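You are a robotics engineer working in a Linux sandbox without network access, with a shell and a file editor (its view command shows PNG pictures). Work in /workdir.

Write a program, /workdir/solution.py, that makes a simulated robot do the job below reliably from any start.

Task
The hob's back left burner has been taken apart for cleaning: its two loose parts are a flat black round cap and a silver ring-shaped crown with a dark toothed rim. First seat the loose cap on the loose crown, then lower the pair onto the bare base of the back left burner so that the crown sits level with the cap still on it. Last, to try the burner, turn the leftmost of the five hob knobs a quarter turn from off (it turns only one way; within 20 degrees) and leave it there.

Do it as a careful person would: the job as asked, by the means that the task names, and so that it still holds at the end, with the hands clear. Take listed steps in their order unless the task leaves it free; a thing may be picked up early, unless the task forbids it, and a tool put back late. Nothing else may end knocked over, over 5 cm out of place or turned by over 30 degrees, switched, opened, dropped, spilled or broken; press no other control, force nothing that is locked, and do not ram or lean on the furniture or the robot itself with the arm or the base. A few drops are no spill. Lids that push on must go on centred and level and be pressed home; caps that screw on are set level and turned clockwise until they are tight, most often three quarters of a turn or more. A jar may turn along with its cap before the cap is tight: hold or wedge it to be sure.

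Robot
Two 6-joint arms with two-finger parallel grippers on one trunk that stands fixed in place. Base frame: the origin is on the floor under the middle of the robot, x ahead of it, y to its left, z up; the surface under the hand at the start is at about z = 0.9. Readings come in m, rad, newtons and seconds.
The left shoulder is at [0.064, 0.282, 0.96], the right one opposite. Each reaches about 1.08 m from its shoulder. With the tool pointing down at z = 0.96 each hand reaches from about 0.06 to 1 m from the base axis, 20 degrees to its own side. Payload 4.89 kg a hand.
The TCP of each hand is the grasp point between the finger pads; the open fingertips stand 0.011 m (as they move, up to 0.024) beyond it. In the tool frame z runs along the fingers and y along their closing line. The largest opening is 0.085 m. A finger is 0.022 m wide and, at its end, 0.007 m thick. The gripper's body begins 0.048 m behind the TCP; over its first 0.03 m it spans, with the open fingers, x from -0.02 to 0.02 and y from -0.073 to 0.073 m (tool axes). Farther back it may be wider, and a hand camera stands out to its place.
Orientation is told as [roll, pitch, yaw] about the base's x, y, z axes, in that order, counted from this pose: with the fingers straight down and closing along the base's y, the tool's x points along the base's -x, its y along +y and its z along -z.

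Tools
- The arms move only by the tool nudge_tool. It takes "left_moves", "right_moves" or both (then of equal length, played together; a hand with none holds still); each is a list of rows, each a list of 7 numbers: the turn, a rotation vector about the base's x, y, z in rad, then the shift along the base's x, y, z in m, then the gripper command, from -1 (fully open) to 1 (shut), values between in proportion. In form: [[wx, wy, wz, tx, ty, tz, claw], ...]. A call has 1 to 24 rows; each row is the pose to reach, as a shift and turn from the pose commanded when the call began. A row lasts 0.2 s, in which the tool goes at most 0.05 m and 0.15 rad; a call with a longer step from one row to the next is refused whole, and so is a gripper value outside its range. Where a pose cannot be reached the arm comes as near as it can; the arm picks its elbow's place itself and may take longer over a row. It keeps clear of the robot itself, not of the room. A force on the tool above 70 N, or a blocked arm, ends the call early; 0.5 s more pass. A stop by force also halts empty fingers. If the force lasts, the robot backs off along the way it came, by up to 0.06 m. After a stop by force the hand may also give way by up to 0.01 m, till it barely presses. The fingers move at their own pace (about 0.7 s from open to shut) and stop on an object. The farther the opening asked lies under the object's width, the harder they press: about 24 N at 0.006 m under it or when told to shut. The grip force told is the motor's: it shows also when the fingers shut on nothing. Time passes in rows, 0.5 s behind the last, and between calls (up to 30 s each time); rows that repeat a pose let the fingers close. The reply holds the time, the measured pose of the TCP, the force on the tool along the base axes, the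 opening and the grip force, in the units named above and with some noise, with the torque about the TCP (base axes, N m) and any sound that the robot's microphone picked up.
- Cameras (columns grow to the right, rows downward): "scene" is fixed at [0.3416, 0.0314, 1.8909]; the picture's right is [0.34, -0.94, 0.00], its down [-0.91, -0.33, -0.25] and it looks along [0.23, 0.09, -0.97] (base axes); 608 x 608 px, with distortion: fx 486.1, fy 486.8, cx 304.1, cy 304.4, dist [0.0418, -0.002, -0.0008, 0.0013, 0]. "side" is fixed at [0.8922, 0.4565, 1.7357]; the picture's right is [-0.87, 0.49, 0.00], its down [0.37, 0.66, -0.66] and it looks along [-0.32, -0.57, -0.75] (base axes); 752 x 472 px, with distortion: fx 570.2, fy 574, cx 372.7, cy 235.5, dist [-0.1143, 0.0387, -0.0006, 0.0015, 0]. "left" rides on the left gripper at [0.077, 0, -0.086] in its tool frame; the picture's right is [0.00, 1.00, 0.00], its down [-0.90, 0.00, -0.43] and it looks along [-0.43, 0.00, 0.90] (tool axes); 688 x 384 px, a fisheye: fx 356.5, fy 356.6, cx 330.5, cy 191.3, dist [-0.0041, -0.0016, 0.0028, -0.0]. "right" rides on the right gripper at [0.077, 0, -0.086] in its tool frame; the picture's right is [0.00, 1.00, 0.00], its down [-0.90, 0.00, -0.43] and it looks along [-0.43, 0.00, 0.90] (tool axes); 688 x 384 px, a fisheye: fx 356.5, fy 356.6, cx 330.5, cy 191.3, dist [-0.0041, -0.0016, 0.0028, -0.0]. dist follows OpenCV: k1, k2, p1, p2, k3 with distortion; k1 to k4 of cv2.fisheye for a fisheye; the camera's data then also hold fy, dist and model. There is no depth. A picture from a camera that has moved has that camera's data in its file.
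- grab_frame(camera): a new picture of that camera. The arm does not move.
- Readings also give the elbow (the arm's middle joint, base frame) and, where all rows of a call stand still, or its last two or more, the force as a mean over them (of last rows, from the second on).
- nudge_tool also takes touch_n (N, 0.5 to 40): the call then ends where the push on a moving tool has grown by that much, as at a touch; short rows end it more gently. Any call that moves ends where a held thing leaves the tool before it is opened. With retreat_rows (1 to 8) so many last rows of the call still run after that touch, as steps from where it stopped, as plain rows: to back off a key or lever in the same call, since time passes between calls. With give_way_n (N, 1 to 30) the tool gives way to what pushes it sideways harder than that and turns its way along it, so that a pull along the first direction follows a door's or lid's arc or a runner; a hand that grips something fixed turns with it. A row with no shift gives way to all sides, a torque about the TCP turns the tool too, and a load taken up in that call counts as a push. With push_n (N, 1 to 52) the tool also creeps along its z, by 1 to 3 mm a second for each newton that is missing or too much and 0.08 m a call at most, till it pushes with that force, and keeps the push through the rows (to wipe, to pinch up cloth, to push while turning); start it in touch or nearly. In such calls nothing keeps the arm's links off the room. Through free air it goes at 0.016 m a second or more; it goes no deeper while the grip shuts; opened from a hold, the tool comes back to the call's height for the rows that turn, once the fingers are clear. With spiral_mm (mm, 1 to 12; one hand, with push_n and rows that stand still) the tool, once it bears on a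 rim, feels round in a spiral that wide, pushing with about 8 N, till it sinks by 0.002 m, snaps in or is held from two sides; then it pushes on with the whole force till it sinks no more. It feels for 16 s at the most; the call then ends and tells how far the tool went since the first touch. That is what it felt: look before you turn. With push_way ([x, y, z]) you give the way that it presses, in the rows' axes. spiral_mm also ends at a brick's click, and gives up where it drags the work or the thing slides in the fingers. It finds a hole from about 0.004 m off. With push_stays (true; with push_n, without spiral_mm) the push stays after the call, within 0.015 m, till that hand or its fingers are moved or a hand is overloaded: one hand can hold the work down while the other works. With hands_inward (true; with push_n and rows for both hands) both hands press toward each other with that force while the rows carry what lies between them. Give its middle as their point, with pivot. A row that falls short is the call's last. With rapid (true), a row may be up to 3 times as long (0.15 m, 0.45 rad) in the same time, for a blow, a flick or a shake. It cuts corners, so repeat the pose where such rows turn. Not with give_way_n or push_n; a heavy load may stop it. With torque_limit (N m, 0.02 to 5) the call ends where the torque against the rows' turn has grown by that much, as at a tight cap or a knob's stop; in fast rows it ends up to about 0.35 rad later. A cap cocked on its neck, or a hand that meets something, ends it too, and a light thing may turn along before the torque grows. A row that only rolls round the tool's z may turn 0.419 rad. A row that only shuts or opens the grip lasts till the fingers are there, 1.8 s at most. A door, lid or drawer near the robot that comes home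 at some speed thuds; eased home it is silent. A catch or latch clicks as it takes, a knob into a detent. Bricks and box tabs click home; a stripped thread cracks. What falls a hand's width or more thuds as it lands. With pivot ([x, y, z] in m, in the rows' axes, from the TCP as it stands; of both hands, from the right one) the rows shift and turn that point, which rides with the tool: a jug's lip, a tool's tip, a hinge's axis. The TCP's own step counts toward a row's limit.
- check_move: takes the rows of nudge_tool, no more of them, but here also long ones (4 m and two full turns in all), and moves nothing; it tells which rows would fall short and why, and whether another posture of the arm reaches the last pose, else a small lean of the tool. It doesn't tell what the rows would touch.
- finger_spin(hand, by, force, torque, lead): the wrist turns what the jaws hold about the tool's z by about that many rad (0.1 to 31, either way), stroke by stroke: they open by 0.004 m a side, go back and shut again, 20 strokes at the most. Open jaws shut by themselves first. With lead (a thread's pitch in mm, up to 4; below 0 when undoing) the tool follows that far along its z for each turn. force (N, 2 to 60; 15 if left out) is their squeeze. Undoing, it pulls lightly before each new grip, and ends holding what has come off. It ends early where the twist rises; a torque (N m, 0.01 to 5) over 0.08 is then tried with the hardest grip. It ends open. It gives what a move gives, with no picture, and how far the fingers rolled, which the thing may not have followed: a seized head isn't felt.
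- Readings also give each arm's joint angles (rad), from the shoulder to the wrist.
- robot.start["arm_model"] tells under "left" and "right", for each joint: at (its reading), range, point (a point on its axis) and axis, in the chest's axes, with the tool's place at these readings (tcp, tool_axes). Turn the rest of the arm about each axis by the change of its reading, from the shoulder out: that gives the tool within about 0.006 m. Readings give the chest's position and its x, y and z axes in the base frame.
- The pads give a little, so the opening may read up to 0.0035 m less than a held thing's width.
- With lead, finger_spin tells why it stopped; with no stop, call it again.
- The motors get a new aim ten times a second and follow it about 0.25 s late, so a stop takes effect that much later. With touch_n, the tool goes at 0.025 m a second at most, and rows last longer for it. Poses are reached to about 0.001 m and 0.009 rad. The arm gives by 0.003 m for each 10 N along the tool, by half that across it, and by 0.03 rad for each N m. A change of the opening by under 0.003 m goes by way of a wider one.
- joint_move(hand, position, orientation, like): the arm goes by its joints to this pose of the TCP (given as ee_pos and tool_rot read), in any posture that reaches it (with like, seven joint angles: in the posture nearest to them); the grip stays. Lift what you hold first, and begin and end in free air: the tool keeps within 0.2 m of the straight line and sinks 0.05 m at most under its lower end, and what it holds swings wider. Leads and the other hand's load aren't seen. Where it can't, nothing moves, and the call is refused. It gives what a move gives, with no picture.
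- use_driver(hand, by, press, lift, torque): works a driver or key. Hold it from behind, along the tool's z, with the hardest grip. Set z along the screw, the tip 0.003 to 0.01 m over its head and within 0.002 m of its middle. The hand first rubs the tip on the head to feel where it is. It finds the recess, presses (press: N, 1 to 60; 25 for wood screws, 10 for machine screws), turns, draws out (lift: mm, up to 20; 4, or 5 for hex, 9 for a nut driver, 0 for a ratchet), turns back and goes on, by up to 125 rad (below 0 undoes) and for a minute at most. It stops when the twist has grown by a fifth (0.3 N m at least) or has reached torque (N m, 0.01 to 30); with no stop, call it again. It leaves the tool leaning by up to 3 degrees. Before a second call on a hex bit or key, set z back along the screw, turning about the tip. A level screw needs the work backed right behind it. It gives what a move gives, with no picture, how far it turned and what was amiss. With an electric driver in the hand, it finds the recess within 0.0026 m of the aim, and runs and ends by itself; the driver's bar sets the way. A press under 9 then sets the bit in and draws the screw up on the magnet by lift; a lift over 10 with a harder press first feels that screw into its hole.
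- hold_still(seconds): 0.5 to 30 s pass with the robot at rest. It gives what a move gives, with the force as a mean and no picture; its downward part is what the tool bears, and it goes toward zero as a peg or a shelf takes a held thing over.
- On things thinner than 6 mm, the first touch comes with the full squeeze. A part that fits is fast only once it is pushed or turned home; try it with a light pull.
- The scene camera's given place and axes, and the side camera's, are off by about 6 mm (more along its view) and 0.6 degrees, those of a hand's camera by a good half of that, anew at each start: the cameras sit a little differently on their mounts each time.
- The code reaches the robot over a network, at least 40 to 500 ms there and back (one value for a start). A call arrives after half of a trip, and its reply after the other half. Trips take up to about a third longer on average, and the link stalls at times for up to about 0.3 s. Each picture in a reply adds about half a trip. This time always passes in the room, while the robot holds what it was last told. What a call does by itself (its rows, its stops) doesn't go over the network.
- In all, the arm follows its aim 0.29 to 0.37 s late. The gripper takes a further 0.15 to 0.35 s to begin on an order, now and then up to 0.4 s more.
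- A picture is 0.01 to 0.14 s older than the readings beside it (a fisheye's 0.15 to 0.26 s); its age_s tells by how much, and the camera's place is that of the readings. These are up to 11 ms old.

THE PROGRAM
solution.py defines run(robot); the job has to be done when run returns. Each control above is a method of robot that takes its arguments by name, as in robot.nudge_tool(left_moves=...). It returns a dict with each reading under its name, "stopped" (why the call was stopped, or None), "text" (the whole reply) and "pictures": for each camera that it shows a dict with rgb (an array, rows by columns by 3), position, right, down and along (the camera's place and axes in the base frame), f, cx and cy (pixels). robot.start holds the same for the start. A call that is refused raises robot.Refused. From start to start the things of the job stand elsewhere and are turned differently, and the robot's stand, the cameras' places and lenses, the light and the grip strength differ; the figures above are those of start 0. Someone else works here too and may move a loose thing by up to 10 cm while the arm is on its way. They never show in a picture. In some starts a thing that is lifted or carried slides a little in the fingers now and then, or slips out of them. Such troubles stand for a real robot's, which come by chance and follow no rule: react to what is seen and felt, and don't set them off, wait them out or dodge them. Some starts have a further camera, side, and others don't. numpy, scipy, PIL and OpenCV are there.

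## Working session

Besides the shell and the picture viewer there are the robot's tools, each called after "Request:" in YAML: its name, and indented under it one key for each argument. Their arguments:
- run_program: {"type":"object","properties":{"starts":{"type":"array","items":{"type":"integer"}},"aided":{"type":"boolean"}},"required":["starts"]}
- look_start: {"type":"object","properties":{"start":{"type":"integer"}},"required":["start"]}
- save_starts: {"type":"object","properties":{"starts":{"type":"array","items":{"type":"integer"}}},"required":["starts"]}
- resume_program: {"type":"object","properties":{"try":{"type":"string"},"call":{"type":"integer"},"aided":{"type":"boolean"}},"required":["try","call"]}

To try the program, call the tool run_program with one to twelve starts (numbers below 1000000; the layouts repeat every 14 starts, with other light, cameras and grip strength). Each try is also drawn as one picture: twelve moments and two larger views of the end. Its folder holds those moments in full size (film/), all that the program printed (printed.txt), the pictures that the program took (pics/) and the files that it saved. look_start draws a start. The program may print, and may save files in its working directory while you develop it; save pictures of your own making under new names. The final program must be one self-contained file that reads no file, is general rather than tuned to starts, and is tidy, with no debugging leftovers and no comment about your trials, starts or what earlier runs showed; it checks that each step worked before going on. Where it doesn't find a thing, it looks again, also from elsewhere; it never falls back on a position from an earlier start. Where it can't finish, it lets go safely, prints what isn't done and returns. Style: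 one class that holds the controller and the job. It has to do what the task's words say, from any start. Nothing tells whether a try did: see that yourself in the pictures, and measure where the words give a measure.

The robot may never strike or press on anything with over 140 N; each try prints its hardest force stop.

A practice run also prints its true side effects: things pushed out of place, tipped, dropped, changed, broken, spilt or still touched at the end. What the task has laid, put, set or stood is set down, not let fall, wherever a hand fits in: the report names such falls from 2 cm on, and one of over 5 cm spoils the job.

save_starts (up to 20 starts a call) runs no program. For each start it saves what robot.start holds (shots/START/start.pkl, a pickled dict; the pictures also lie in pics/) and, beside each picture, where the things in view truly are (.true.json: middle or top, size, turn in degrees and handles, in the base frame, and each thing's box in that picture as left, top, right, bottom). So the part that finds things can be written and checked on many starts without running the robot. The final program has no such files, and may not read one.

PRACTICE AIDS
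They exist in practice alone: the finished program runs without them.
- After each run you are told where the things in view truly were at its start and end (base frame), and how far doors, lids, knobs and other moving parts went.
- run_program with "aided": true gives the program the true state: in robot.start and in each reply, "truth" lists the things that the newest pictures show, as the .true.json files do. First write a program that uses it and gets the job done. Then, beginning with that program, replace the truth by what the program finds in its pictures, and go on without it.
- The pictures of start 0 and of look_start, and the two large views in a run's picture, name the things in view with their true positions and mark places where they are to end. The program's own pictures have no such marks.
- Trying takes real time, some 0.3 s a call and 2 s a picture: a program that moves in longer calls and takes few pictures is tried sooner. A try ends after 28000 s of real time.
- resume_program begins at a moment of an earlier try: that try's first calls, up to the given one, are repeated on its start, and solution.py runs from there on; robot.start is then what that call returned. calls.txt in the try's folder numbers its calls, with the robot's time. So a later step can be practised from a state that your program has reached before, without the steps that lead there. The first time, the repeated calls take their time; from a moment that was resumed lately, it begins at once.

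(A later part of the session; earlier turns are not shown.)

```bash
cd /workdir && wc main.py && cat main.py | sed -n 1,420p
```

```text
  839  4574 39145 main.py
"""Put the hob's back left burner together again and turn its knob a quarter turn.

The left hand does the work and measures with its own camera. All the parts are round, so each
is found as a pattern of rings in a plan view and then measured by fitting circles to its edges.

A part's pose is [x, y, z, rx, ry]: the middle of its underside and its tilt (a rotation vector).
The hand's pose is [x, y, z, roll, pitch, yaw]. Lengths are in metres and angles in radians.
"""
import itertools

import cv2
import numpy as np
from scipy.ndimage import gaussian_filter1d, map_coordinates, maximum_filter
from scipy.optimize import least_squares
from scipy.spatial.transform import Rotation

UP = np.array([0.0, 0.0, 1.0])
OPEN = 0.085
FINGER_HALF_WIDTH = 0.011
TOUCH_N = 4.0
FULL_LEAN = 0.5         # with this lean the hand reaches the back of the hob

CAP_RADIUS = 0.0374
CAP_RISE = 0.0133       # the seated cap's underside over the crown's
BASE_RISE = 0.017       # the burner base's top over the worktop
KNOB_TOP = 0.035        # the top of a knob's bar over the worktop
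CARRY_HEIGHT = 0.033    # a carried part's underside over the worktop

# A shape is a list of outlines. An outline is (sign, circles): the hull of its circles, darker
# inside than outside for sign 1. A circle is (radius, height).
CAP = [(1, [(CAP_RADIUS, 0.0031), (CAP_RADIUS, 0.0065)])]
CROWN_RIM = [(1, [(0.0387, 0.0148)])]
CROWN = CROWN_RIM + [(1, [(0.0157, 0.0092)])]
PAIR = [(1, [(0.0387, 0.0148), (CAP_RADIUS, 0.0065 + CAP_RISE)])]
BASE = [(-1, [(0.0147, 0.0), (0.0147, 0.0047)])]
KNOB = [(1, [(0.0153, 0.0087), (0.0153, 0.0149)])]

# Ring patterns: (height over the thing's pose, pairs of a darker and a lighter radius).
RINGS = {
    "cap": (0.0065, [(0.033, 0.043)]),
    "crown": (0.013, [(0.034, 0.044), (0.034, 0.021)]),
    "base": (0.002, [(0.026, 0.008), (0.026, 0.050)]),
    "knob": (0.015, [(0.011, 0.024)]),
}

# How far a fit may be expected to move each of a pose's five numbers.
FREE = np.array([0.006, 0.006, 0.006, 0.1, 0.1])
LEVEL = np.array([0.006, 0.006, 0.006, 1e-5, 1e-5])
SIDEWAYS = np.array([0.006, 0.006, 1e-6, 1e-5, 1e-5])
# The same for the camera's error: its shift, its turn, and the edges' bias in pixels.
LENS_SPREAD = np.array([0.004, 0.004, 0.004, 0.007, 0.007, 0.007, 0.3])


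# ---------------------------------------------------------------- geometry

def attitude(heading, lean=0.0):
    """The hand's turn from straight down; with a lean its fingers point forward."""
    return Rotation.from_euler("xyz", [0.0, -lean, heading])


def turn_of(hand):
    return Rotation.from_euler("xyz", hand[..., 3:])


def hand_pose(point, turn, heading):
    """A pose of the hand, with its yaw counted near that heading."""
    roll, pitch, yaw = turn.as_euler("xyz")
    return np.r_[point, roll, pitch, heading + wrapped(yaw - heading)]


def raised(pose, height):
    return np.r_[pose[:2], pose[2] + height, pose[3:]]


def ahead(heading):
    return np.array([np.cos(heading), np.sin(heading), 0.0])


def wrapped(angle):
    return (angle + np.pi) % (2 * np.pi) - np.pi


def level_pose(place, z):
    return np.array([place[0], place[1], z, 0.0, 0.0])


def tilt_of(pose):
    return Rotation.from_rotvec(np.concatenate([pose[..., 3:], 0 * pose[..., :1]], -1))


def pose_from(point, normal):
    angle = np.arctan2(np.hypot(*normal[:2]), normal[2])
    return np.r_[point, np.array([-normal[1], normal[0]]) / np.sinc(angle / np.pi)]


def apart(a, b):
    return float(np.hypot(a[0] - b[0], a[1] - b[1]))


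def finger_reach(opening):
    """How far the fingertips stand beyond the TCP: they swing out on links as they shut."""
    return np.sqrt(0.0571 ** 2 - (opening / 2 - 0.0049) ** 2) - 0.032


def rests_on(part, seat):
    """Whether a part lies as it does when it has sunk into a seat of that pose."""
    return (apart(part, seat) < 0.0025 and abs(part[2] - seat[2]) < 0.0014
            and np.linalg.norm(part[3:] - seat[3:]) < 0.04)


def cap_seat(crown):
    return np.r_[crown[:3] + tilt_of(crown).apply(CAP_RISE * UP), crown[3:]]


# ---------------------------------------------------------------- the hand's camera

def camera_pose(view, lens):
    """The camera's place and axes (as rows), corrected for how it sits on its mount."""
    axes = np.array([view["right"], view["down"], view["along"]], float)
    return view["position"] + lens[:3] @ axes, Rotation.from_rotvec(lens[3:6]).as_matrix() @ axes


def project(view, lens, points):
    eye, axes = camera_pose(view, lens)
    x, y, z = np.moveaxis((points - eye) @ axes.T, -1, 0)
    r = np.hypot(x, y) + 1e-12
    t = np.arctan2(r, z)
    scale = t * np.polyval([*view["dist"][3::-1], 1], t * t) / r
    return np.stack([view["cx"] + view["f"] * x * scale, view["cy"] + view["fy"] * y * scale], -1)


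def rays_through(view, pixels):
    """Unit rays in the camera's axes."""
    xy = (pixels - [view["cx"], view["cy"]]) / [view["f"], view["fy"]]
    r = np.linalg.norm(xy, axis=1) + 1e-12
    t = r
    for _ in range(5):
        t = r / np.polyval([*view["dist"][3::-1], 1], t * t)
    return np.c_[xy * (np.sin(t) / r)[:, None], np.cos(t)]


def in_sight(view, lens, points):
    """Which points lie in the picture, and neither behind the fingers nor under a held cap."""
    pixels = project(view, lens, points)
    rows, columns = view["gray"].shape
    seen = np.all((pixels > 4) & (pixels < [columns - 5, rows - 5]), -1)
    eye = camera_pose(view, lens)[0]
    if "cap" in view:
        share = (view["cap"][2] + 0.003 - eye[2]) / (points[..., 2:] - eye[2])
        seen &= np.linalg.norm((eye + share * (points - eye) - view["cap"][:3])[..., :2], axis=-1) > CAP_RADIUS + 0.004
    to_hand = turn_of(view["hand"]).as_matrix()
    ray, eye = (points - eye) @ to_hand, (eye - view["hand"][:3]) @ to_hand
    forward = np.maximum(ray[..., 0], 1e-6)
    for x in (-FINGER_HALF_WIDTH - 0.002, 0.0, FINGER_HALF_WIDTH + 0.002):
        share = (x - eye[0]) / forward
        y, z = eye[1] + share * ray[..., 1], eye[2] + share * ray[..., 2]
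        seen &= ~((share < 1.15) & (abs(y) > view["opening"] / 2 - 0.003)
                  & (z > -finger_reach(view["opening"]) - 0.003))
    return seen


def brightness(view, pixels):
    return map_coordinates(view["gray"], [pixels[..., 1], pixels[..., 0]], order=1, mode="nearest")


# ---------------------------------------------------------------- finding and measuring

def ring_peaks(view, lens, kind, level, middle, reach, cell=0.002):
    """The places on a level, within reach of middle, that look like that kind of thing.

    Each is (score, x, y, level), the best first.
    """
    height, pairs = RINGS[kind]
    margin = int(max(map(max, pairs)) / cell) + 1
    size = 2 * int(reach / cell) + 1
    steps = (np.arange(size + 2 * margin) - size // 2 - margin) * cell
    x, y = np.meshgrid(middle[0] + steps, middle[1] + steps, indexing="ij")
    points = np.stack([x, y, np.full_like(x, level + height)], -1)
    plan = cv2.GaussianBlur(np.log(brightness(view, project(view, lens, points))), (0, 0), 0.7)
    plan[~in_sight(view, lens, points)] = np.nan

    def ring(radius):
        angles = np.arange(24) * np.pi / 12
        corners = margin + np.rint(radius / cell * np.c_[np.cos(angles), np.sin(angles)]).astype(int)
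        return np.array([plan[i:i + size, j:j + size] for i, j in corners])

    def contrast(dark, light):
        return np.nan_to_num(np.clip(ring(light) - ring(dark), -0.5, 0.5)).mean(0) / 0.5

    score = np.min([contrast(*pair) for pair in pairs], 0)
    if kind == "cap":
        rim = ring(0.030)
        for radius in (0.006, 0.020):
            score -= np.nan_to_num(np.minimum(abs(ring(radius) - rim), 0.8), nan=0.3).mean(0) / 2
    smooth = cv2.GaussianBlur(score, (0, 0), 1.2)
    peaks = np.argwhere((smooth == maximum_filter(smooth, int(0.03 / cell))) & (score > 0.3))
    found = [(score[i, j], x[margin + i, margin + j], y[margin + i, margin + j], level) for i, j in peaks]
    return sorted(found, reverse=True)


def knob_row(peaks):
    """Five evenly spaced knobs among the peaks, leftmost first, or None."""
    if len(peaks) < 5:
        return None
    scores, places = np.array(peaks)[:40, 0], np.array(peaks)[:40, 1:3]
    best, best_score = None, 0.0
    for first in places:
        for last in places:
            step = (last - first) / 4
            if not 0.05 < np.linalg.norm(step) < 0.085 or -step[1] < abs(step[0]):
                continue
            gaps = np.linalg.norm(first + np.arange(5)[:, None, None] * step - places, axis=2)
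            nearest = gaps.argmin(1)
            score = scores[nearest].sum() + 2 * scores[nearest].min()
            if gaps.min(1).max() < 0.008 and score > best_score:
                best, best_score = places[nearest], score
    return best if best_score > 3.5 else None


def outline_points(view, lens, pose, circles, count):
    """Where an outline should show: pixel, outward normal, pixels per metre, circle, 3-D point.

    pose may hold many guesses, one to a row.
    """
    angles = np.arange(count) * 2 * np.pi / count
    spokes = np.c_[np.cos(angles), np.sin(angles), np.zeros(count)]
    axes = tilt_of(pose).as_matrix().swapaxes(-1, -2)
    layers = []
    for radius, height in circles:
        point = pose[..., None, :3] + (radius * spokes + height * UP) @ axes
        pixel = project(view, lens, point)
        tangent = np.roll(pixel, 1, -2) - np.roll(pixel, -1, -2)
        normal = tangent[..., ::-1] * [1, -1] / np.linalg.norm(tangent, axis=-1, keepdims=True)
        scale = ((project(view, lens, point + 1e-4 * spokes @ axes) - pixel) * normal).sum(-1, keepdims=True) / 1e-4
        layers.append(np.concatenate([pixel, normal * np.sign(scale), abs(scale), point], -1))
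    layers = np.array(layers)
    outermost = (layers[..., :2] * layers[0, ..., 2:4]).sum(-1).argmax(0)
    hull = np.take_along_axis(layers, outermost[None, ..., None], 0)[0]
    return hull[..., :2], hull[..., 2:4], hull[..., 4], outermost, hull[..., 5:]


def outline_contrast(views, lens, shape, guesses, width):
    """For each of many poses, the step in brightness across its outlines."""
    score = np.zeros(len(guesses))
    for view in views:
        for sign, circles in shape:
            pixel, normal, _, _, point = outline_points(view, lens, guesses, circles, 32)
            step = np.log(brightness(view, pixel + width * normal) / brightness(view, pixel - width * normal))
            score += (np.clip(sign * step, -0.6, 0.6) * in_sight(view, lens, point)).mean(-1)
    return score


def rough_pose(views, lens, shape, pose, spread, seed):
    """Close in, from coarse to fine, on the pose whose outlines have the most contrast."""
    random = np.random.default_rng(seed)
    guesses = pose + spread * random.standard_normal((1500, 5))
    for width in (10, 7, 5, 4, 3, 2):
        best = guesses[np.argsort(-outline_contrast(views, lens, shape, guesses, width))[:36]]
        middle = best.mean(0)
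        guesses = middle + random.standard_normal((500, 36)) @ (best - middle) / 4.5
    return best[0]


def trace_edge(view, lens, pose, outline, span):
    """The edge nearest to an outline, searched span pixels to each side."""
    sign, circles = outline
    pixel, normal, scale, circle, point = outline_points(view, lens, pose, circles, 90)
    offsets = np.arange(-span - 2, span + 2.1, 0.25)
    lines = pixel[:, None] + offsets[:, None] * normal[:, None]
    along = normal[:, None, ::-1] * [1, -1]
    profile = np.mean([brightness(view, lines + k * along) for k in (-1, 0, 1)], 0)
    slope = sign * gaussian_filter1d(profile, 2.5, order=1)
    strength = slope / gaussian_filter1d(profile, 6)
    crest = slope == maximum_filter(slope, (1, 3))
    index = (strength * crest)[:, 8:-8].argmax(1) + 8
    row = np.arange(len(index))
    before, at, after = (slope[row, index + k] for k in (-1, 0, 1))
    offset = offsets[index] + 0.25 * np.clip(0.5 * (before - after) / (before - 2 * at + after - 1e-12), -1, 1)
    expected = in_sight(view, lens, point)
    keep = expected & crest[row, index] & (strength[row, index] > 0.015)
    return {"view": view, "sign": sign, "expected": expected.sum(), "scale": scale[keep],
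            "circle": np.array(circles)[circle[keep]],
            "rays": rays_through(view, (pixel + offset[:, None] * normal)[keep])}


def edge_errors(edge, lens, pose):
    """How far, in pixels, each traced point lies outside its circle."""
    eye, axes = camera_pose(edge["view"], lens)
    radius, height = edge["circle"].T
    normal = tilt_of(pose).apply(UP)
    centre = pose[:3] + height[:, None] * normal - eye
    rays = edge["rays"] @ axes
    hit = rays * (centre @ normal / (rays @ normal))[:, None]
    return (np.linalg.norm(hit - centre, axis=1) - radius) * edge["scale"] - edge["sign"] * lens[6]


def fit_shape(views, lens, shape, guess, spread, spans, lens_spread=()):
    """Fit a shape's pose, and with lens_spread also the camera's error, to the edges in some views.

    Returns both, and the share of the outline that was found in place in the worst view.
    """
    first = np.r_[guess, lens]
    spread = np.r_[spread, lens_spread]

    def unpack(x):
        return np.split(first + np.pad(x * spread, (0, len(first) - len(x))), [5])

    x = np.zeros(len(spread))
    for span in spans:
        pose, lens = unpack(x)
        edges = [trace_edge(view, lens, pose, outline, span) for view in views for outline in shape]
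        width = max(0.5, span / 5)

        def residuals(x):
            pose, lens = unpack(x)
            gaps = np.concatenate([edge_errors(edge, lens, pose) for edge in edges]) / width
            return np.r_[np.sign(gaps) * np.sqrt(np.log1p(gaps ** 2)), x]

        x = least_squares(residuals, x, max_nfev=25, ftol=1e-5).x
    pose, lens = unpack(x)
    shares = [(abs(edge_errors(edge, lens, pose)) < 1.2).sum() / max(edge["expected"], 36) for edge in edges]
    return pose, lens, float(np.reshape(shares, (len(views), -1)).mean(1).min())


def measure(views, lens, shape, guess, spread):
    """A shape's pose near a guess, and the share of its outline that was found."""
    pose, _, share = fit_shape(views, lens, shape, guess, spread, (8, 4, 2.5))
    for seed, boldness in enumerate((1, 1, 2)):
        if share > 0.85:
            break
        rough = rough_pose(views, lens, shape, guess, spread * [boldness, boldness, boldness, 1, 1], seed)
        other, _, other_share = fit_shape(views, lens, shape, rough, spread, (5, 2.5))
        if other_share > share:
            pose, share = other, other_share
    return pose, share


def is_plain(view, lens, cap):
    """Whether a dark disc is dark all over like the cap, without the crown's silver ring."""
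    spokes = tilt_of(cap).apply([ahead(angle) for angle in np.arange(24) * np.pi / 12])
    inner, outer = (np.median(brightness(view, project(view, lens, cap[:3] + 0.005 * UP + radius * spokes)))
                    for radius in (0.021, 0.033))
    return inner < 1.5 * outer


def pointer_heading(view, lens, knob):
    """The heading of the white line on a knob's bar, or None."""
    angles = np.radians(np.arange(0, 360, 2))
    radii = np.linspace(0.005, 0.011, 7)
    spokes = np.c_[np.cos(angles), np.sin(angles), 0 * angles]
    points = knob[:3] + KNOB_TOP * UP + spokes[:, None] * radii[:, None]
    light = np.percentile(brightness(view, project(view, lens, points)), 25, axis=1)
    if light.max() < 2 * np.median(light):
        return None
    near_peak = abs(wrapped(angles - angles[light.argmax()])) < 0.5
    direction = (np.maximum(light - 0.6 * light.max(), 0) * near_peak) @ spokes
    return np.arctan2(direction[1], direction[0])


# ---------------------------------------------------------------- the robot and its job

class BurnerJob:
    """Drives the left hand through the job and keeps what it has measured so far."""

    def __init__(self, robot):
        self.robot = robot
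        self.reading = robot.start
        self.aim = np.r_[robot.start["left_ee_pos"], robot.start["left_tool_rot"]]
        self.width = OPEN
        self.lens = np.zeros(7)
        self.worktop = 0.9
        self.heading = 0.0      # from the hob's front to its back
        self.knobs = None
        self.base = None
        self.crown = None
        self.last_seen = {}     # where to look first for the cap and the crown
        self.free_spot = None   # where the cap lay clear on the worktop
        self.held = None
        self.to_do = ["seat the cap on the crown", "seat the pair on the base", "turn the knob"]

    def run(self):
        try:
            self.park_right_hand()
            self.find_knobs()
            self.calibrate()
            self.find_base()
            self.assemble_burner()
            self.turn_knob()
            print("Done: the burner is together and its knob is turned a quarter turn.")
        except (RuntimeError, self.robot.Refused) as trouble:
            print(f"Stopped, because {trouble}. Not done: {'; '.join(self.to_do)}.")
        self.withdraw()

    # ------------------------------------------------------------ moving

    def hand(self):
        """The left hand's measured pose."""
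        turn = Rotation.from_euler("xyz", self.reading["left_tool_rot"])
        return hand_pose(self.reading["left_ee_pos"], turn, self.aim[5])

    def move(self, goal, step=0.04, turn_step=0.12, hold=1, **limits):
        """Move the left hand in a straight line; False if it was stopped or fell short."""
        start, way = self.aim, goal - self.aim
        count = int(max(np.linalg.norm(way[:3]) / step, np.linalg.norm(way[3:]) / turn_step)) + 1
        path = start + np.minimum(np.arange(1, count + hold + 1) / count, 1)[:, None] * way
        for poses in np.array_split(path, (len(path) + 23) // 24):
            turns = (turn_of(poses) * turn_of(self.aim).inv()).as_rotvec()
            rows = np.c_[turns, poses[:, :3] - self.aim[:3], np.full(len(poses), 1 - 2 * self.width / OPEN)]
            self.reading = self.robot.nudge_tool(left_moves=rows.tolist(), **limits)
            self.aim = poses[-1]
            stopped = self.reading["stopped"]
            if stopped and "row's line" in stopped:
                weighted = way * [1, 1, 1, 0.01, 0.01, 0.01]
                self.aim = start + way * ((self.hand() - start) @ weighted) / (way @ weighted + 1e-12)
                return False
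            if stopped or np.linalg.norm(self.hand()[:3] - self.aim[:3]) > 0.008:
                self.aim = self.hand()
                return False
        if np.linalg.norm(way[:3]) < 0.06:
            # Short moves end nearest to their aim, so they show how far the reckoning has drifted.
```

```bash
cd /workdir && sed -n 420,840p main.py
```

```text
            # Short moves end nearest to their aim, so they show how far the reckoning has drifted.
            self.aim[:3] += 0.2 * (self.hand() - self.aim)[:3]
        return True

    def set_fingers(self, width):
        self.width = width
        self.move(self.aim, hold=3)

    def in_reach(self, goal):
        row = [*(turn_of(goal) * turn_of(self.aim).inv()).as_rotvec(), *(goal[:3] - self.aim[:3]), -1.0]
        return "every row is in reach" in self.robot.check_move(left_moves=[list(map(float, row))])["text"]

    def least_lean(self, place):
        """The least lean of the hand with which it can work at a place."""
        point = np.r_[place[:2], self.worktop + 0.1] + 0.03 * ahead(self.heading)
        for lean in (0.0, FULL_LEAN / 2):
            if self.in_reach(np.r_[point, 0.0, -lean, self.heading]):
                return lean
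        return FULL_LEAN

    def depth(self, place):
        """How far behind the row of knobs a place lies."""
        return float((place[:2] - self.knobs[0]) @ ahead(self.heading)[:2])

    def on_hob(self, depth, left):
        """The place so far behind the knobs and so far to the left of the left burners."""
        along = (depth - self.depth(self.base)) * ahead(self.heading)
        return (self.base[:3] + along + left * ahead(self.heading + np.pi / 2))[:2]

    def travel(self, goal, hold=1):
        """Move the empty hand to a pose, above the things on the worktop and round the hob's middle."""
        if apart(goal, self.aim) > 0.12:
            height = self.worktop + 0.11
            if self.aim[2] < height - 0.02:
                self.move(raised(self.aim, height - self.aim[2]), hold=0)
            if self.base is not None and (self.depth(goal) > 0.1) != (self.depth(self.aim) > 0.1):
                self.move(np.r_[self.on_hob(0.05, 0.02), height, 0.0, -0.2, self.heading], hold=0)
            if goal[2] < height - 0.02:
                self.move(raised(goal, height - goal[2]), hold=0)
        return self.move(goal, hold=hold)

    def park_right_hand(self):
        """Lift the idle hand out of the way without swinging its shoulder over the worktop."""
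        way = np.array([0.34, -0.34, 1.45]) - self.reading["right_ee_pos"]
        shares = np.linspace(0, 1, int(np.linalg.norm(way) / 0.03) + 2)[1:]
        self.reading = self.robot.nudge_tool(right_moves=[[0, 0, 0, *map(float, share * way), -1] for share in shares])
        if self.reading["stopped"]:
            raise RuntimeError("the right arm can't get out of the way")

    def withdraw(self):
        """Set down what is held, and bring the open hand up and off the hob."""
        if self.held:
            self.put_down()
        self.move(raised(self.aim, max(0.0, self.worktop + 0.12 - self.aim[2])))
        self.width = OPEN
        self.travel(np.array([0.42, 0.2, self.worktop + 0.25, 0.0, 0.0, 0.0]))

    # ------------------------------------------------------------ looking

    def look(self):
        picture = self.robot.grab_frame(camera="left")["pictures"]["left"]
        return dict(picture, gray=picture["rgb"].mean(2, dtype=np.float32) / 255 + 0.02,
                    hand=self.hand(), opening=self.reading["left_opening"])

    def look_at(self, place, distance, swing=0.0, lean=0.0, forward=0.0):
        """A picture with the fingers pointing at a place from a distance, swung from the hob's heading."""
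        heading = self.heading + swing
        point = np.r_[place[:2], self.worktop + 0.02] + attitude(heading, lean).apply(distance * UP)
        self.travel(np.r_[point + forward * ahead(heading), 0.0, -lean, heading], hold=3)
        return self.look()

    def close_views(self, place):
        """One steep and two slanting pictures of a place."""
        return [self.look_at(place, 0.07, 0.0, self.least_lean(place), 0.01),
                self.look_at(place, 0.06, -0.4, FULL_LEAN, 0.01),
                self.look_at(place, 0.06, 0.0, FULL_LEAN + 0.1)]

    def sightings(self, kind):
        """Rough poses where the cap or the crown may be: where it was last, then farther round."""
        lookouts = [((0.40, 0.0), 0.28, 0.3), ((0.40, 0.15), 0.22, 0.25), ((0.42, -0.12), 0.2, 0.25)]
        if self.base is not None:
            lookouts += [(self.on_hob(depth, 0.03), 0.16, 0.2) for depth in (0.05, 0.25)]
        if kind in self.last_seen:
            lookouts.insert(0, (self.last_seen[kind], 0.14, 0.14))
            yield self.last_seen[kind]
        for place, distance, reach in lookouts:
            view = self.look_at(place, distance, lean=self.least_lean(place))
            peaks = sorted((peak for rise in (0.0, 0.015, 0.03)
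                            for peak in ring_peaks(view, self.lens, kind, self.worktop + rise, place, reach)),
                           key=lambda peak: peak[0] - 3 * peak[3], reverse=True)
            tried = []
            for score, x, y, z in peaks:
                pose = level_pose((x, y), z)
                if score > 0.45 and len(tried) < 2 and self.is_open_ground(pose) and all(
                        apart(pose, other) > 0.04 for other in tried):
                    tried.append(pose)
                    yield pose

    def is_open_ground(self, place):
        """Whether a loose part could lie here: before the hob or on its bare left side."""
        if self.depth(place) < -0.03:
            return True
        if self.base is None:
            return False
        left = (place - self.base)[:2] @ ahead(self.heading + np.pi / 2)[:2]
        return -0.07 < left < 0.2 and apart(place, self.front_burner()) > 0.045

    def front_burner(self):
        return self.on_hob(0.39 * self.depth(self.base), -0.008)

    def find_knobs(self):
        for place in ((0.54, -0.1), (0.5, 0.0), (0.58, -0.05), (0.45, -0.1), (0.55, 0.12)):
            view = self.look_at(place, 0.26)
            self.knobs = knob_row(ring_peaks(view, self.lens, "knob", self.worktop, (0.58, -0.1), 0.35))
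            if self.knobs is not None:
                x, y = np.polyfit(np.arange(5), self.knobs, 1)[0]
                self.heading = np.arctan2(x, -y)
                return
        raise RuntimeError("the row of five knobs can't be found")

    def calibrate(self):
        """Look at the crown from all round, to learn the worktop's height and how the camera sits."""
        aside = 0.07 * ahead(self.heading + np.pi / 2)
        for _ in range(3):
            for place in itertools.islice(self.sightings("crown"), 1):
                views = [self.look_at(place, 0.06), self.look_at(place, 0.06, swing=1.2),
                         self.look_at(place[:3] - aside, 0.06, lean=FULL_LEAN),
                         self.look_at(place[:3] + aside, 0.06, lean=FULL_LEAN),
                         self.look_at(place, 0.06, swing=-1.5), self.look_at(place, 0.12)]
                rough = rough_pose(views, self.lens, CROWN, place, LEVEL, 0)
                crown, lens, share = fit_shape(views, self.lens, CROWN, rough, LEVEL, (14, 10, 5, 2.5), LENS_SPREAD)
                if share > 0.75:
                    self.crown = self.last_seen["crown"] = crown
                    self.lens, self.worktop = lens, crown[2]
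                    return
        raise RuntimeError("the crown can't be found")

    def find_base(self):
        """The bare base: a bright boss on a dark disc, far behind the leftmost knob."""
        back, left = ahead(self.heading)[:2], ahead(self.heading + np.pi / 2)[:2]
        middle = self.knobs[0] + 0.35 * back + 0.07 * left
        for depth, side in ((0.16, 0.10), (0.22, 0.06), (0.12, 0.15)):
            view = self.look_at(self.knobs[0] + depth * back + side * left, 0.2, lean=0.2)
            for _, x, y, z in ring_peaks(view, self.lens, "base", self.worktop + BASE_RISE, middle, 0.14)[:1]:
                base, share = measure(self.close_views((x, y)), self.lens, BASE, level_pose((x, y), z), SIDEWAYS)
                if share > 0.7:
                    self.base = base
                    return
        raise RuntimeError("the back left burner's base can't be found")

    def find_crown(self):
        """The bare crown's pose, or None."""
        for place in self.sightings("crown"):
            crown, share = measure(self.close_views(place), self.lens, CROWN, place, FREE)
            if share > 0.6:
                self.last_seen["crown"] = crown
                return crown
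        return None

    def find_cap(self):
        """(CAP, its pose) for a loose cap; (PAIR, the crown's pose) if it is seated on the crown."""
        for _ in range(2):
            for place in self.sightings("cap"):
                views = self.close_views(place)
                cap, cap_share = measure(views, self.lens, CAP, place, FREE)
                if cap_share < 0.4 or not is_plain(views[0], self.lens, cap):
                    continue
                self.last_seen["cap"] = cap
                if cap[2] > self.worktop + CAP_RISE / 2:
                    pair, share = measure(views, self.lens, PAIR, raised(cap, -CAP_RISE), FREE)
                    if share > 0.8 and pair[2] > self.worktop - 0.002:
                        return PAIR, pair
                if cap_share > 0.5:
                    return CAP, cap
        raise RuntimeError("the cap can't be found")

    # ------------------------------------------------------------ holding a part

    def in_hand(self, pose):
        """A part's underside and its normal, in the hand's axes."""
        hand = self.hand()
        return turn_of(hand).inv().apply([pose[:3] - hand[:3], tilt_of(pose).apply(UP)])

    def held_pose(self, key="grip"):
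        hand = self.hand()
        offset, normal = turn_of(hand).apply(self.held[key])
        return pose_from(hand[:3] + offset, normal)

    def hand_for(self, pose):
        """The hand's pose that brings the held part to a pose."""
        offset, normal = self.held["grip"]
        turn = attitude(self.heading, self.held["lean"])
        turn = tilt_of(pose) * tilt_of(pose_from(offset, turn.apply(normal))).inv() * turn
        return hand_pose(pose[:3] - turn.apply(offset), turn, self.heading)

    def grip_headings(self, part, shape):
        """Headings from which to grip a part, those first that keep the fingers clear of its neighbours."""
        on_worktop = self.depth(part) < -0.03
        obstacles = [(knob, 0.02) for knob in self.knobs] + [(self.front_burner(), 0.035)]
        if shape is CAP and self.crown is not None:
            obstacles.append((self.crown, 0.04))

        def merit(swing):
            across = 0.047 * ahead(self.heading + swing + np.pi / 2)
            fingers = (part[:3] + across, part[:3] - across)
            gaps = [apart(finger, place) - radius for finger in fingers for place, radius in obstacles]
            if on_worktop:
                gaps += [-0.045 - self.depth(finger) for finger in fingers]
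            return min(*gaps, 0.02) - 0.003 * abs(swing)

        swings = np.pi / 10 * (np.arange(-5, 5) if on_worktop else np.arange(-2, 2))
        return [self.heading + swing for swing in sorted(swings, key=merit, reverse=True)]

    def pick_up(self, part, shape, lean):
        """Grip the cap or the pair by its rim and lift it a little; False if it wasn't there."""
        clearance, back, least, most = (0.002, 0.0, 0.072, 0.0785) if shape is CAP else (0.002, 0.004, 0.0772, 0.082)
        tips = finger_reach(0.076) * np.cos(lean) + FINGER_HALF_WIDTH * np.sin(lean)
        for heading in self.grip_headings(part, shape)[:3]:
            turn = tilt_of(part) * attitude(heading, lean)
            grip, above = (hand_pose(part[:3] + tilt_of(part).apply((clearance + tips + rise) * UP - back * ahead(heading)),
                                     turn, heading) for rise in (0.0, 0.035))
            if not self.travel(above):
                continue
            if not self.move(grip, step=0.005, touch_n=TOUCH_N):
                self.move(above)
                return False
            self.set_fingers(0.066)
            opening = self.reading["left_opening"]
            view = self.look()
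            gripped, share = measure([view], self.lens, shape, part, SIDEWAYS)
            seen, seen_share = measure([view], self.lens, shape, gripped, FREE)
            in_place = seen_share > 0.6 and apart(gripped, part) < 0.004
            if in_place and least < opening < most:
                self.held = {"shape": shape, "lean": lean, "opening": opening,
                             "grip": self.in_hand(gripped), "seen": self.in_hand(seen)}
                self.move(raised(self.aim, self.carry_height(part) - part[2]), step=0.01)
                return self.still_holding()
            self.set_fingers(OPEN)
            self.move(above, step=0.01)
            if not in_place:
                break
        return False

    def carry_height(self, *places):
        return max(self.worktop + CARRY_HEIGHT, *(place[2] + 0.016 for place in places))

    def still_holding(self):
        """Whether the fingers still have the part; if they haven't, they open and rise."""
        if self.reading["left_opening"] > self.held["opening"] - 0.004:
            return True
        self.release()
        return False

    def release(self):
        part = self.held_pose()
        self.last_seen["cap"] = part
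        if self.held["shape"] is PAIR:
            self.last_seen, self.crown = {"cap": cap_seat(part), "crown": part}, None
        self.held = None
        self.set_fingers(OPEN)
        self.move(raised(self.aim, 0.04), step=0.01)

    def check_grip(self):
        """Look how the part lies in the fingers now; False if it isn't to be seen there."""
        seen, share = measure([self.look()], self.lens, self.held["shape"], self.held_pose("seen"), FREE)
        if share < 0.6:
            return False
        seen = self.in_hand(seen)
        self.held["grip"] = self.held["grip"] + seen - self.held["seen"]
        self.held["seen"] = seen
        return True

    def carry(self, place, height):
        """Carry the held part low and level to a place, by the clear lane left of the front burner."""
        here, back = self.held_pose(), self.depth(self.base)
        lane = [(-0.05, 0.09), (back - 0.15, 0.09), (back - 0.085, 0.0)]
        low, high = sorted((self.depth(here), self.depth(place)))
        stops = [self.on_hob(depth, left) for depth, left in lane if low < depth < high - 0.01]
        if self.depth(place) < self.depth(here):
            stops.reverse()
        for stop in stops + [place]:
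            arrived = self.move(self.hand_for(level_pose(stop, height)), step=0.02, turn_step=0.08)
            if not self.still_holding():
                return False
            if not arrived:
                self.put_down()
                return False
        return True

    def put_down(self):
        """Lower the held part till it touches what is under it, and let go."""
        self.move(raised(self.aim, self.worktop - 0.004 - self.held_pose()[2]), step=0.002, touch_n=TOUCH_N)
        self.release()

    def lower_into(self, seat):
        """Lower the held part onto a seat; True if it sank in, else the hand goes back up."""
        start = self.aim
        self.move(self.hand_for(raised(seat, 0.013)), step=0.005, turn_step=0.03, touch_n=TOUCH_N)
        touched = not self.move(self.hand_for(raised(seat, -0.004)), step=0.001, touch_n=TOUCH_N)
        if touched and abs(self.held_pose()[2] - seat[2]) < 0.0018:
            return True
        self.move(raised(self.aim, start[2] - self.aim[2]), step=0.01)
        return False

    def trial_shifts(self):
        """Where to aim, from the measured seat, at each try."""
        forward, left = (np.r_[0.0015 * ahead(self.heading + turn), 0, 0] for turn in (0, np.pi / 2))
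        return [0 * left, 0 * left, forward, -forward, left, -left]

    # ------------------------------------------------------------ the job

    def assemble_burner(self):
        """Look how the parts lie and do the next step, until the pair sits on the base."""
        for _ in range(14):
            shape, part = self.find_cap()
            self.to_do = self.to_do_with(shape)
            if shape is PAIR and rests_on(part, self.base):
                self.to_do = self.to_do[1:]
                return
            if shape is PAIR:
                self.seat_pair(part)
            elif self.crown is not None:
                self.seat_cap(part)
            else:
                self.crown = self.find_crown()
                if self.crown is None and self.pick_up(part, CAP, self.least_lean(part)):
                    self.put_cap_aside()
        raise RuntimeError("the parts don't come to rest in their seats")

    def to_do_with(self, shape):
        return ["seat the cap on the crown", "seat the pair on the base", "turn the knob"][shape is PAIR:]

    def seat_cap(self, cap):
        if self.free_spot is None:
            self.free_spot = cap
        if not self.pick_up(cap, CAP, max(self.least_lean(cap), self.least_lean(self.crown))):
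            return
        height = self.carry_height(cap, cap_seat(self.crown))
        for shift in self.trial_shifts():
            way = self.held_pose()[:2] - self.crown[:2]
            beside = self.crown[:2] + 0.09 * way / np.linalg.norm(way)
            if not self.carry(beside, height):
                return
            if not self.check_grip():
                break
            if not self.carry(self.crown[:3] + 0.02 * ahead(self.heading), height):
                return
            view = dict(self.look(), cap=self.held_pose())
            crown, share = measure([view], self.lens, CROWN_RIM, self.crown, SIDEWAYS)
            if share < 0.7:
                self.crown = None
                break
            self.crown = self.last_seen["crown"] = crown
            if not self.carry(crown, height):
                return
            if self.lower_into(cap_seat(crown) + shift):
                return self.release()
            if not self.still_holding():
                return
        self.put_cap_aside()

    def put_cap_aside(self):
        if self.carry(self.free_spot, self.carry_height(self.held_pose() - 0.016)):
            self.put_down()

    def seat_pair(self, pair):
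        if not self.pick_up(pair, PAIR, FULL_LEAN):
            return
        height = self.carry_height(pair, self.base)
        if not self.carry(self.base, height):
            return
        for shift in self.trial_shifts():
            if not self.check_grip():
                break
            if not self.carry(self.base, height):
                return
            if self.lower_into(self.base + shift):
                return self.release()
            if not self.still_holding():
                return
        self.put_down()

    def read_knob(self, swing):
        """The leftmost knob's pose and the heading of its pointer."""
        for forward in (0.05, 0.035, 0.065):
            view = self.look_at(self.knobs[0], 0.075, swing, forward=forward)
            knob, share = measure([view], self.lens, KNOB, level_pose(self.knobs[0], self.worktop), SIDEWAYS)
            pointer = pointer_heading(view, self.lens, knob)
            if share > 0.55 and pointer is not None:
                return knob, pointer
        raise RuntimeError("the leftmost knob can't be made out")

    def turn_knob(self):
        """Turn the knob anticlockwise, or clockwise if it won't go that way, and check its pointer."""
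        knob, off = self.read_knob(-np.pi)
        pointer, way = off, 1
        for _ in range(4):
            rest = way * np.pi / 2 - wrapped(pointer - off)
            middle = self.heading - np.pi / 2 - rest / 2
            heading = middle + wrapped(2 * (pointer - middle)) / 2
            grip = np.r_[knob[:2], self.worktop + 0.0445, 0.0, 0.0, heading]
            self.travel(raised(grip, 0.04))
            self.set_fingers(0.03)
            resisted = False
            if self.move(grip, step=0.005, touch_n=TOUCH_N):
                self.set_fingers(0.0)
                resisted = not self.move(np.r_[self.aim[:5], heading + rest], turn_step=0.06, hold=2, torque_limit=0.4)
                self.set_fingers(0.03)
            self.move(raised(self.aim, 0.04), step=0.01)
            knob, pointer = self.read_knob(-np.pi / 2)
            turned = wrapped(pointer - off)
            if abs(abs(turned) - np.pi / 2) < 0.17:
                return
            if resisted and abs(turned) < 0.2:
                way = -way
        raise RuntimeError("the knob doesn't come to a quarter turn")


def run(robot):
    BurnerJob(robot).run()
```

```bash
cd /workdir && cat dev_tail.py; cat mk.sh; cat brief.py; cat seg.sh; ls runs
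```

```text
# ================================================================ DEV ONLY
import pickle as _pk, time as _tm, traceback as _tb
np.set_printoptions(precision=4, suppress=True, linewidth=200)
_LOG = open("log.txt", "w", buffering=1)
_VIEWS = []
_TRUTH = {}
def _log(*a): print(*a, file=_LOG)
def _name(shape): return [n for n in ("CAP", "CROWN_RIM", "CROWN", "PAIR", "BASE", "KNOB") if globals()[n] is shape][0]
def _tr():
    out = []
    for n, h in (("medium burner cap", 0.004), ("medium burner crown", 0.0082)):
        t = _TRUTH.get(n)
        if t: out.append(f"{n[14:]} {t['centre'][0]:.3f} {t['centre'][1]:.3f} {t['centre'][2]-h:.4f} tilt {t['tilt']} yaw {t['yaw']}")
    return " | ".join(out)
def _fp(p): return f"{p[0]:.4f} {p[1]:.4f} {p[2]:.4f} t({np.degrees(p[3]):.1f} {np.degrees(p[4]):.1f})"
_measure = measure
def measure(views, lens, shape, guess, spread):
    t0 = _tm.process_time(); pose, share = _measure(views, lens, shape, guess, spread)
    _log(f"   MEAS {_name(shape)} v{[v['n'] for v in views]} guess {_fp(guess)} -> {_fp(pose)} share {share:.2f} ({_tm.process_time()-t0:.1f}s)  {_tr()}")
    return pose, share
_fit = fit_shape
def fit_shape(views, lens, shape, guess, spread, spans, lens_spread=()):
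    r = _fit(views, lens, shape, guess, spread, spans, lens_spread)
    if len(lens_spread): _log(f"   CALIB v{[v['n'] for v in views]} {_fp(r[0])} lens {r[1]} share {r[2]:.2f}  {_tr()}")
    return r
_peaks = ring_peaks
def ring_peaks(view, lens, kind, *a):
    r = _peaks(view, lens, kind, *a)
    _log(f"   PEAKS {kind} v{view['n']}", " ".join(f"{s:.2f}({x:.3f},{y:.3f})" for s, x, y, z in r[:4]), round(a[0], 3))
    return r
_ph = pointer_heading
def pointer_heading(*a):
    r = _ph(*a); _log("   POINTER", None if r is None else round(np.degrees(r), 1), _TRUTH.get("back left burner knob", {}).get("now")); return r
class _Spy:
    def __init__(s, robot): s.r = robot; s.n = 0; s.start = robot.start; s.Refused = robot.Refused
    def __getattr__(s, k):
        f = getattr(s.r, k)
        def call(**kw):
            o = f(**kw); s.n += 1
            if k == "grab_frame": _TRUTH.clear()
            for t in o.get("truth") or []: _TRUTH[t["name"]] = t
            odd = [l for l in o.get("text", "").split("\n") if l.strip() and not l.startswith(("time", "left_", "right_", "chest", "every row", "left joints", "right joints", "stopped in row", "truth"))]
            if odd and k == "nudge_tool": _log("   TEXT", [l[:200] for l in odd])
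            return o
        return call
class Dev(BurnerJob):
    def move(self, goal, *a, **k):
        r = super().move(goal, *a, **k); R = self.reading
        _log(f"  #{self.robot.n} t{R['time']} goal {goal} err {np.round((self.hand()-goal)[:3]*1e3,1)} op {R['left_opening']} gf {R['left_gripper_force']} F {R['left_wrist_force']}", "" if r else f"STOP {R['stopped']}")
        return r
    def look(self):
        v = super().look(); v["n"] = self.robot.n
        _VIEWS.append({**{k: x for k, x in v.items() if k not in ("gray", "rgb")}, "truth": dict(_TRUTH), "lens": self.lens, "worktop": self.worktop})
        cv2.imwrite(f"v{v['n']:03d}.png", v["rgb"][:, :, ::-1])
        _pk.dump(_VIEWS, open("views.pkl", "wb"))
        return v
def _wrap(n):
    f = getattr(BurnerJob, n)
    def g(self, *a):
        _log(f"> {n} #{self.robot.n}"); r = f(self, *a)
        _log(f"< {n}", r if not isinstance(r, tuple) else (_name(r[0]) if isinstance(r[0], list) else r[0], r[1]), *( [self.held['grip'].ravel()] if self.held and n in ("pick_up", "check_grip") else []), *([_fp(self.held_pose())] if self.held and n == "lower_into" else []))
        return r
    setattr(Dev, n, g)
for _n in ("find_knobs calibrate find_base find_crown find_cap pick_up check_grip put_down release lower_into seat_cap seat_pair put_cap_aside turn_knob read_knob least_lean withdraw").split():
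    if hasattr(BurnerJob, _n): _wrap(_n)
#EXTRA
def run(robot):
    try: Dev(_Spy(robot)).run()
    except Exception: print(_tb.format_exc()); _log(_tb.format_exc())
#!/bin/bash
# mk.sh [extra.py] : development build
python3 - "$1" <<'P'
import sys
t=open('/workdir/dev_tail.py').read()
if sys.argv[1]: t=t.replace('#EXTRA',open(sys.argv[1]).read())
open('/workdir/solution.py','w').write(open('/workdir/main.py').read()+t)
P
python3 -m py_compile /workdir/solution.py && echo built
import sys,re,glob
for d in sys.argv[1:]:
    out=[]; 
    for l in open(d+'/log.txt'):
        m=re.match(r'   MEAS (\w+) v\[([\d, ]+)\].*-> (\S+) (\S+) (\S+) t\((\S+) (\S+)\) share (\S+)',l)
        if m: out.append(f"{m[1].lower()[:5]}{'3' if ',' in m[2] else ''}:{m[8].replace('0.','.')}"); continue
        m=re.match(r'   CALIB.*share (\S+)',l)
        if m: out.append('CAL:'+m[1]); continue
        m=re.match(r'< (pick_up|lower_into|check_grip) (\w+)',l)
        if m: out.append(m[1].split('_')[0].upper()+('' if m[2]=='True' else '!FAIL')); continue
        m=re.match(r'> (put_down|put_cap_aside|find_crown|turn_knob)',l)
        if m: out.append('['+m[1]+']'); continue
        if 'STOP' in l and "row's lin" not in l: out.append('<STOP '+l.split('STOP')[1].strip()[:90]+'>')
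        if 'TEXT' in l and 'click' not in l and 'joints allow' not in l: out.append('<'+l.strip()[5:110]+'>')
        if 'Traceback' in l: out.append('CRASH')
    print(d.split('/')[-1],' '.join(out))
#!/bin/bash
# seg.sh run from to : compact log between call numbers
python3 - "$@" <<'P'
import sys,re
d,a,b=sys.argv[1],int(sys.argv[2]),int(sys.argv[3]); moves=len(sys.argv)>4; n=0
for l in open(f'runs/{d}/log.txt'):
    m=re.search(r'#(\d+)',l) or re.search(r'(\d+)\] guess',l)
    if m: n=int(m[1])
    if not a<=n<=b or 'least_lean' in l or l.strip().endswith(' None'): continue
    if l.startswith('  #') and not moves and 'STOP' not in l: continue
    l=re.sub(r' +',' ',l.rstrip()); l=re.sub(r'guess .*-> ','',l); l=re.sub(r'\(\d+\.\ds\)','',l); l=l.replace(' 0.',' .').replace('-0.','-.').replace('the force on the tool changed by as much as was asked','touch').replace(' (left hand)','')
    l=re.sub(r'; the commanded.*','',l)
    print(l[:190])
P
002_start0
003_start0
004_start0
005_start0
005_start10
005_start11
005_start13
005_start5
005_start9
006_start0
007_start0
008_start0
009_start1
009_start11
009_start2
009_start3
009_start5
009_start9
```

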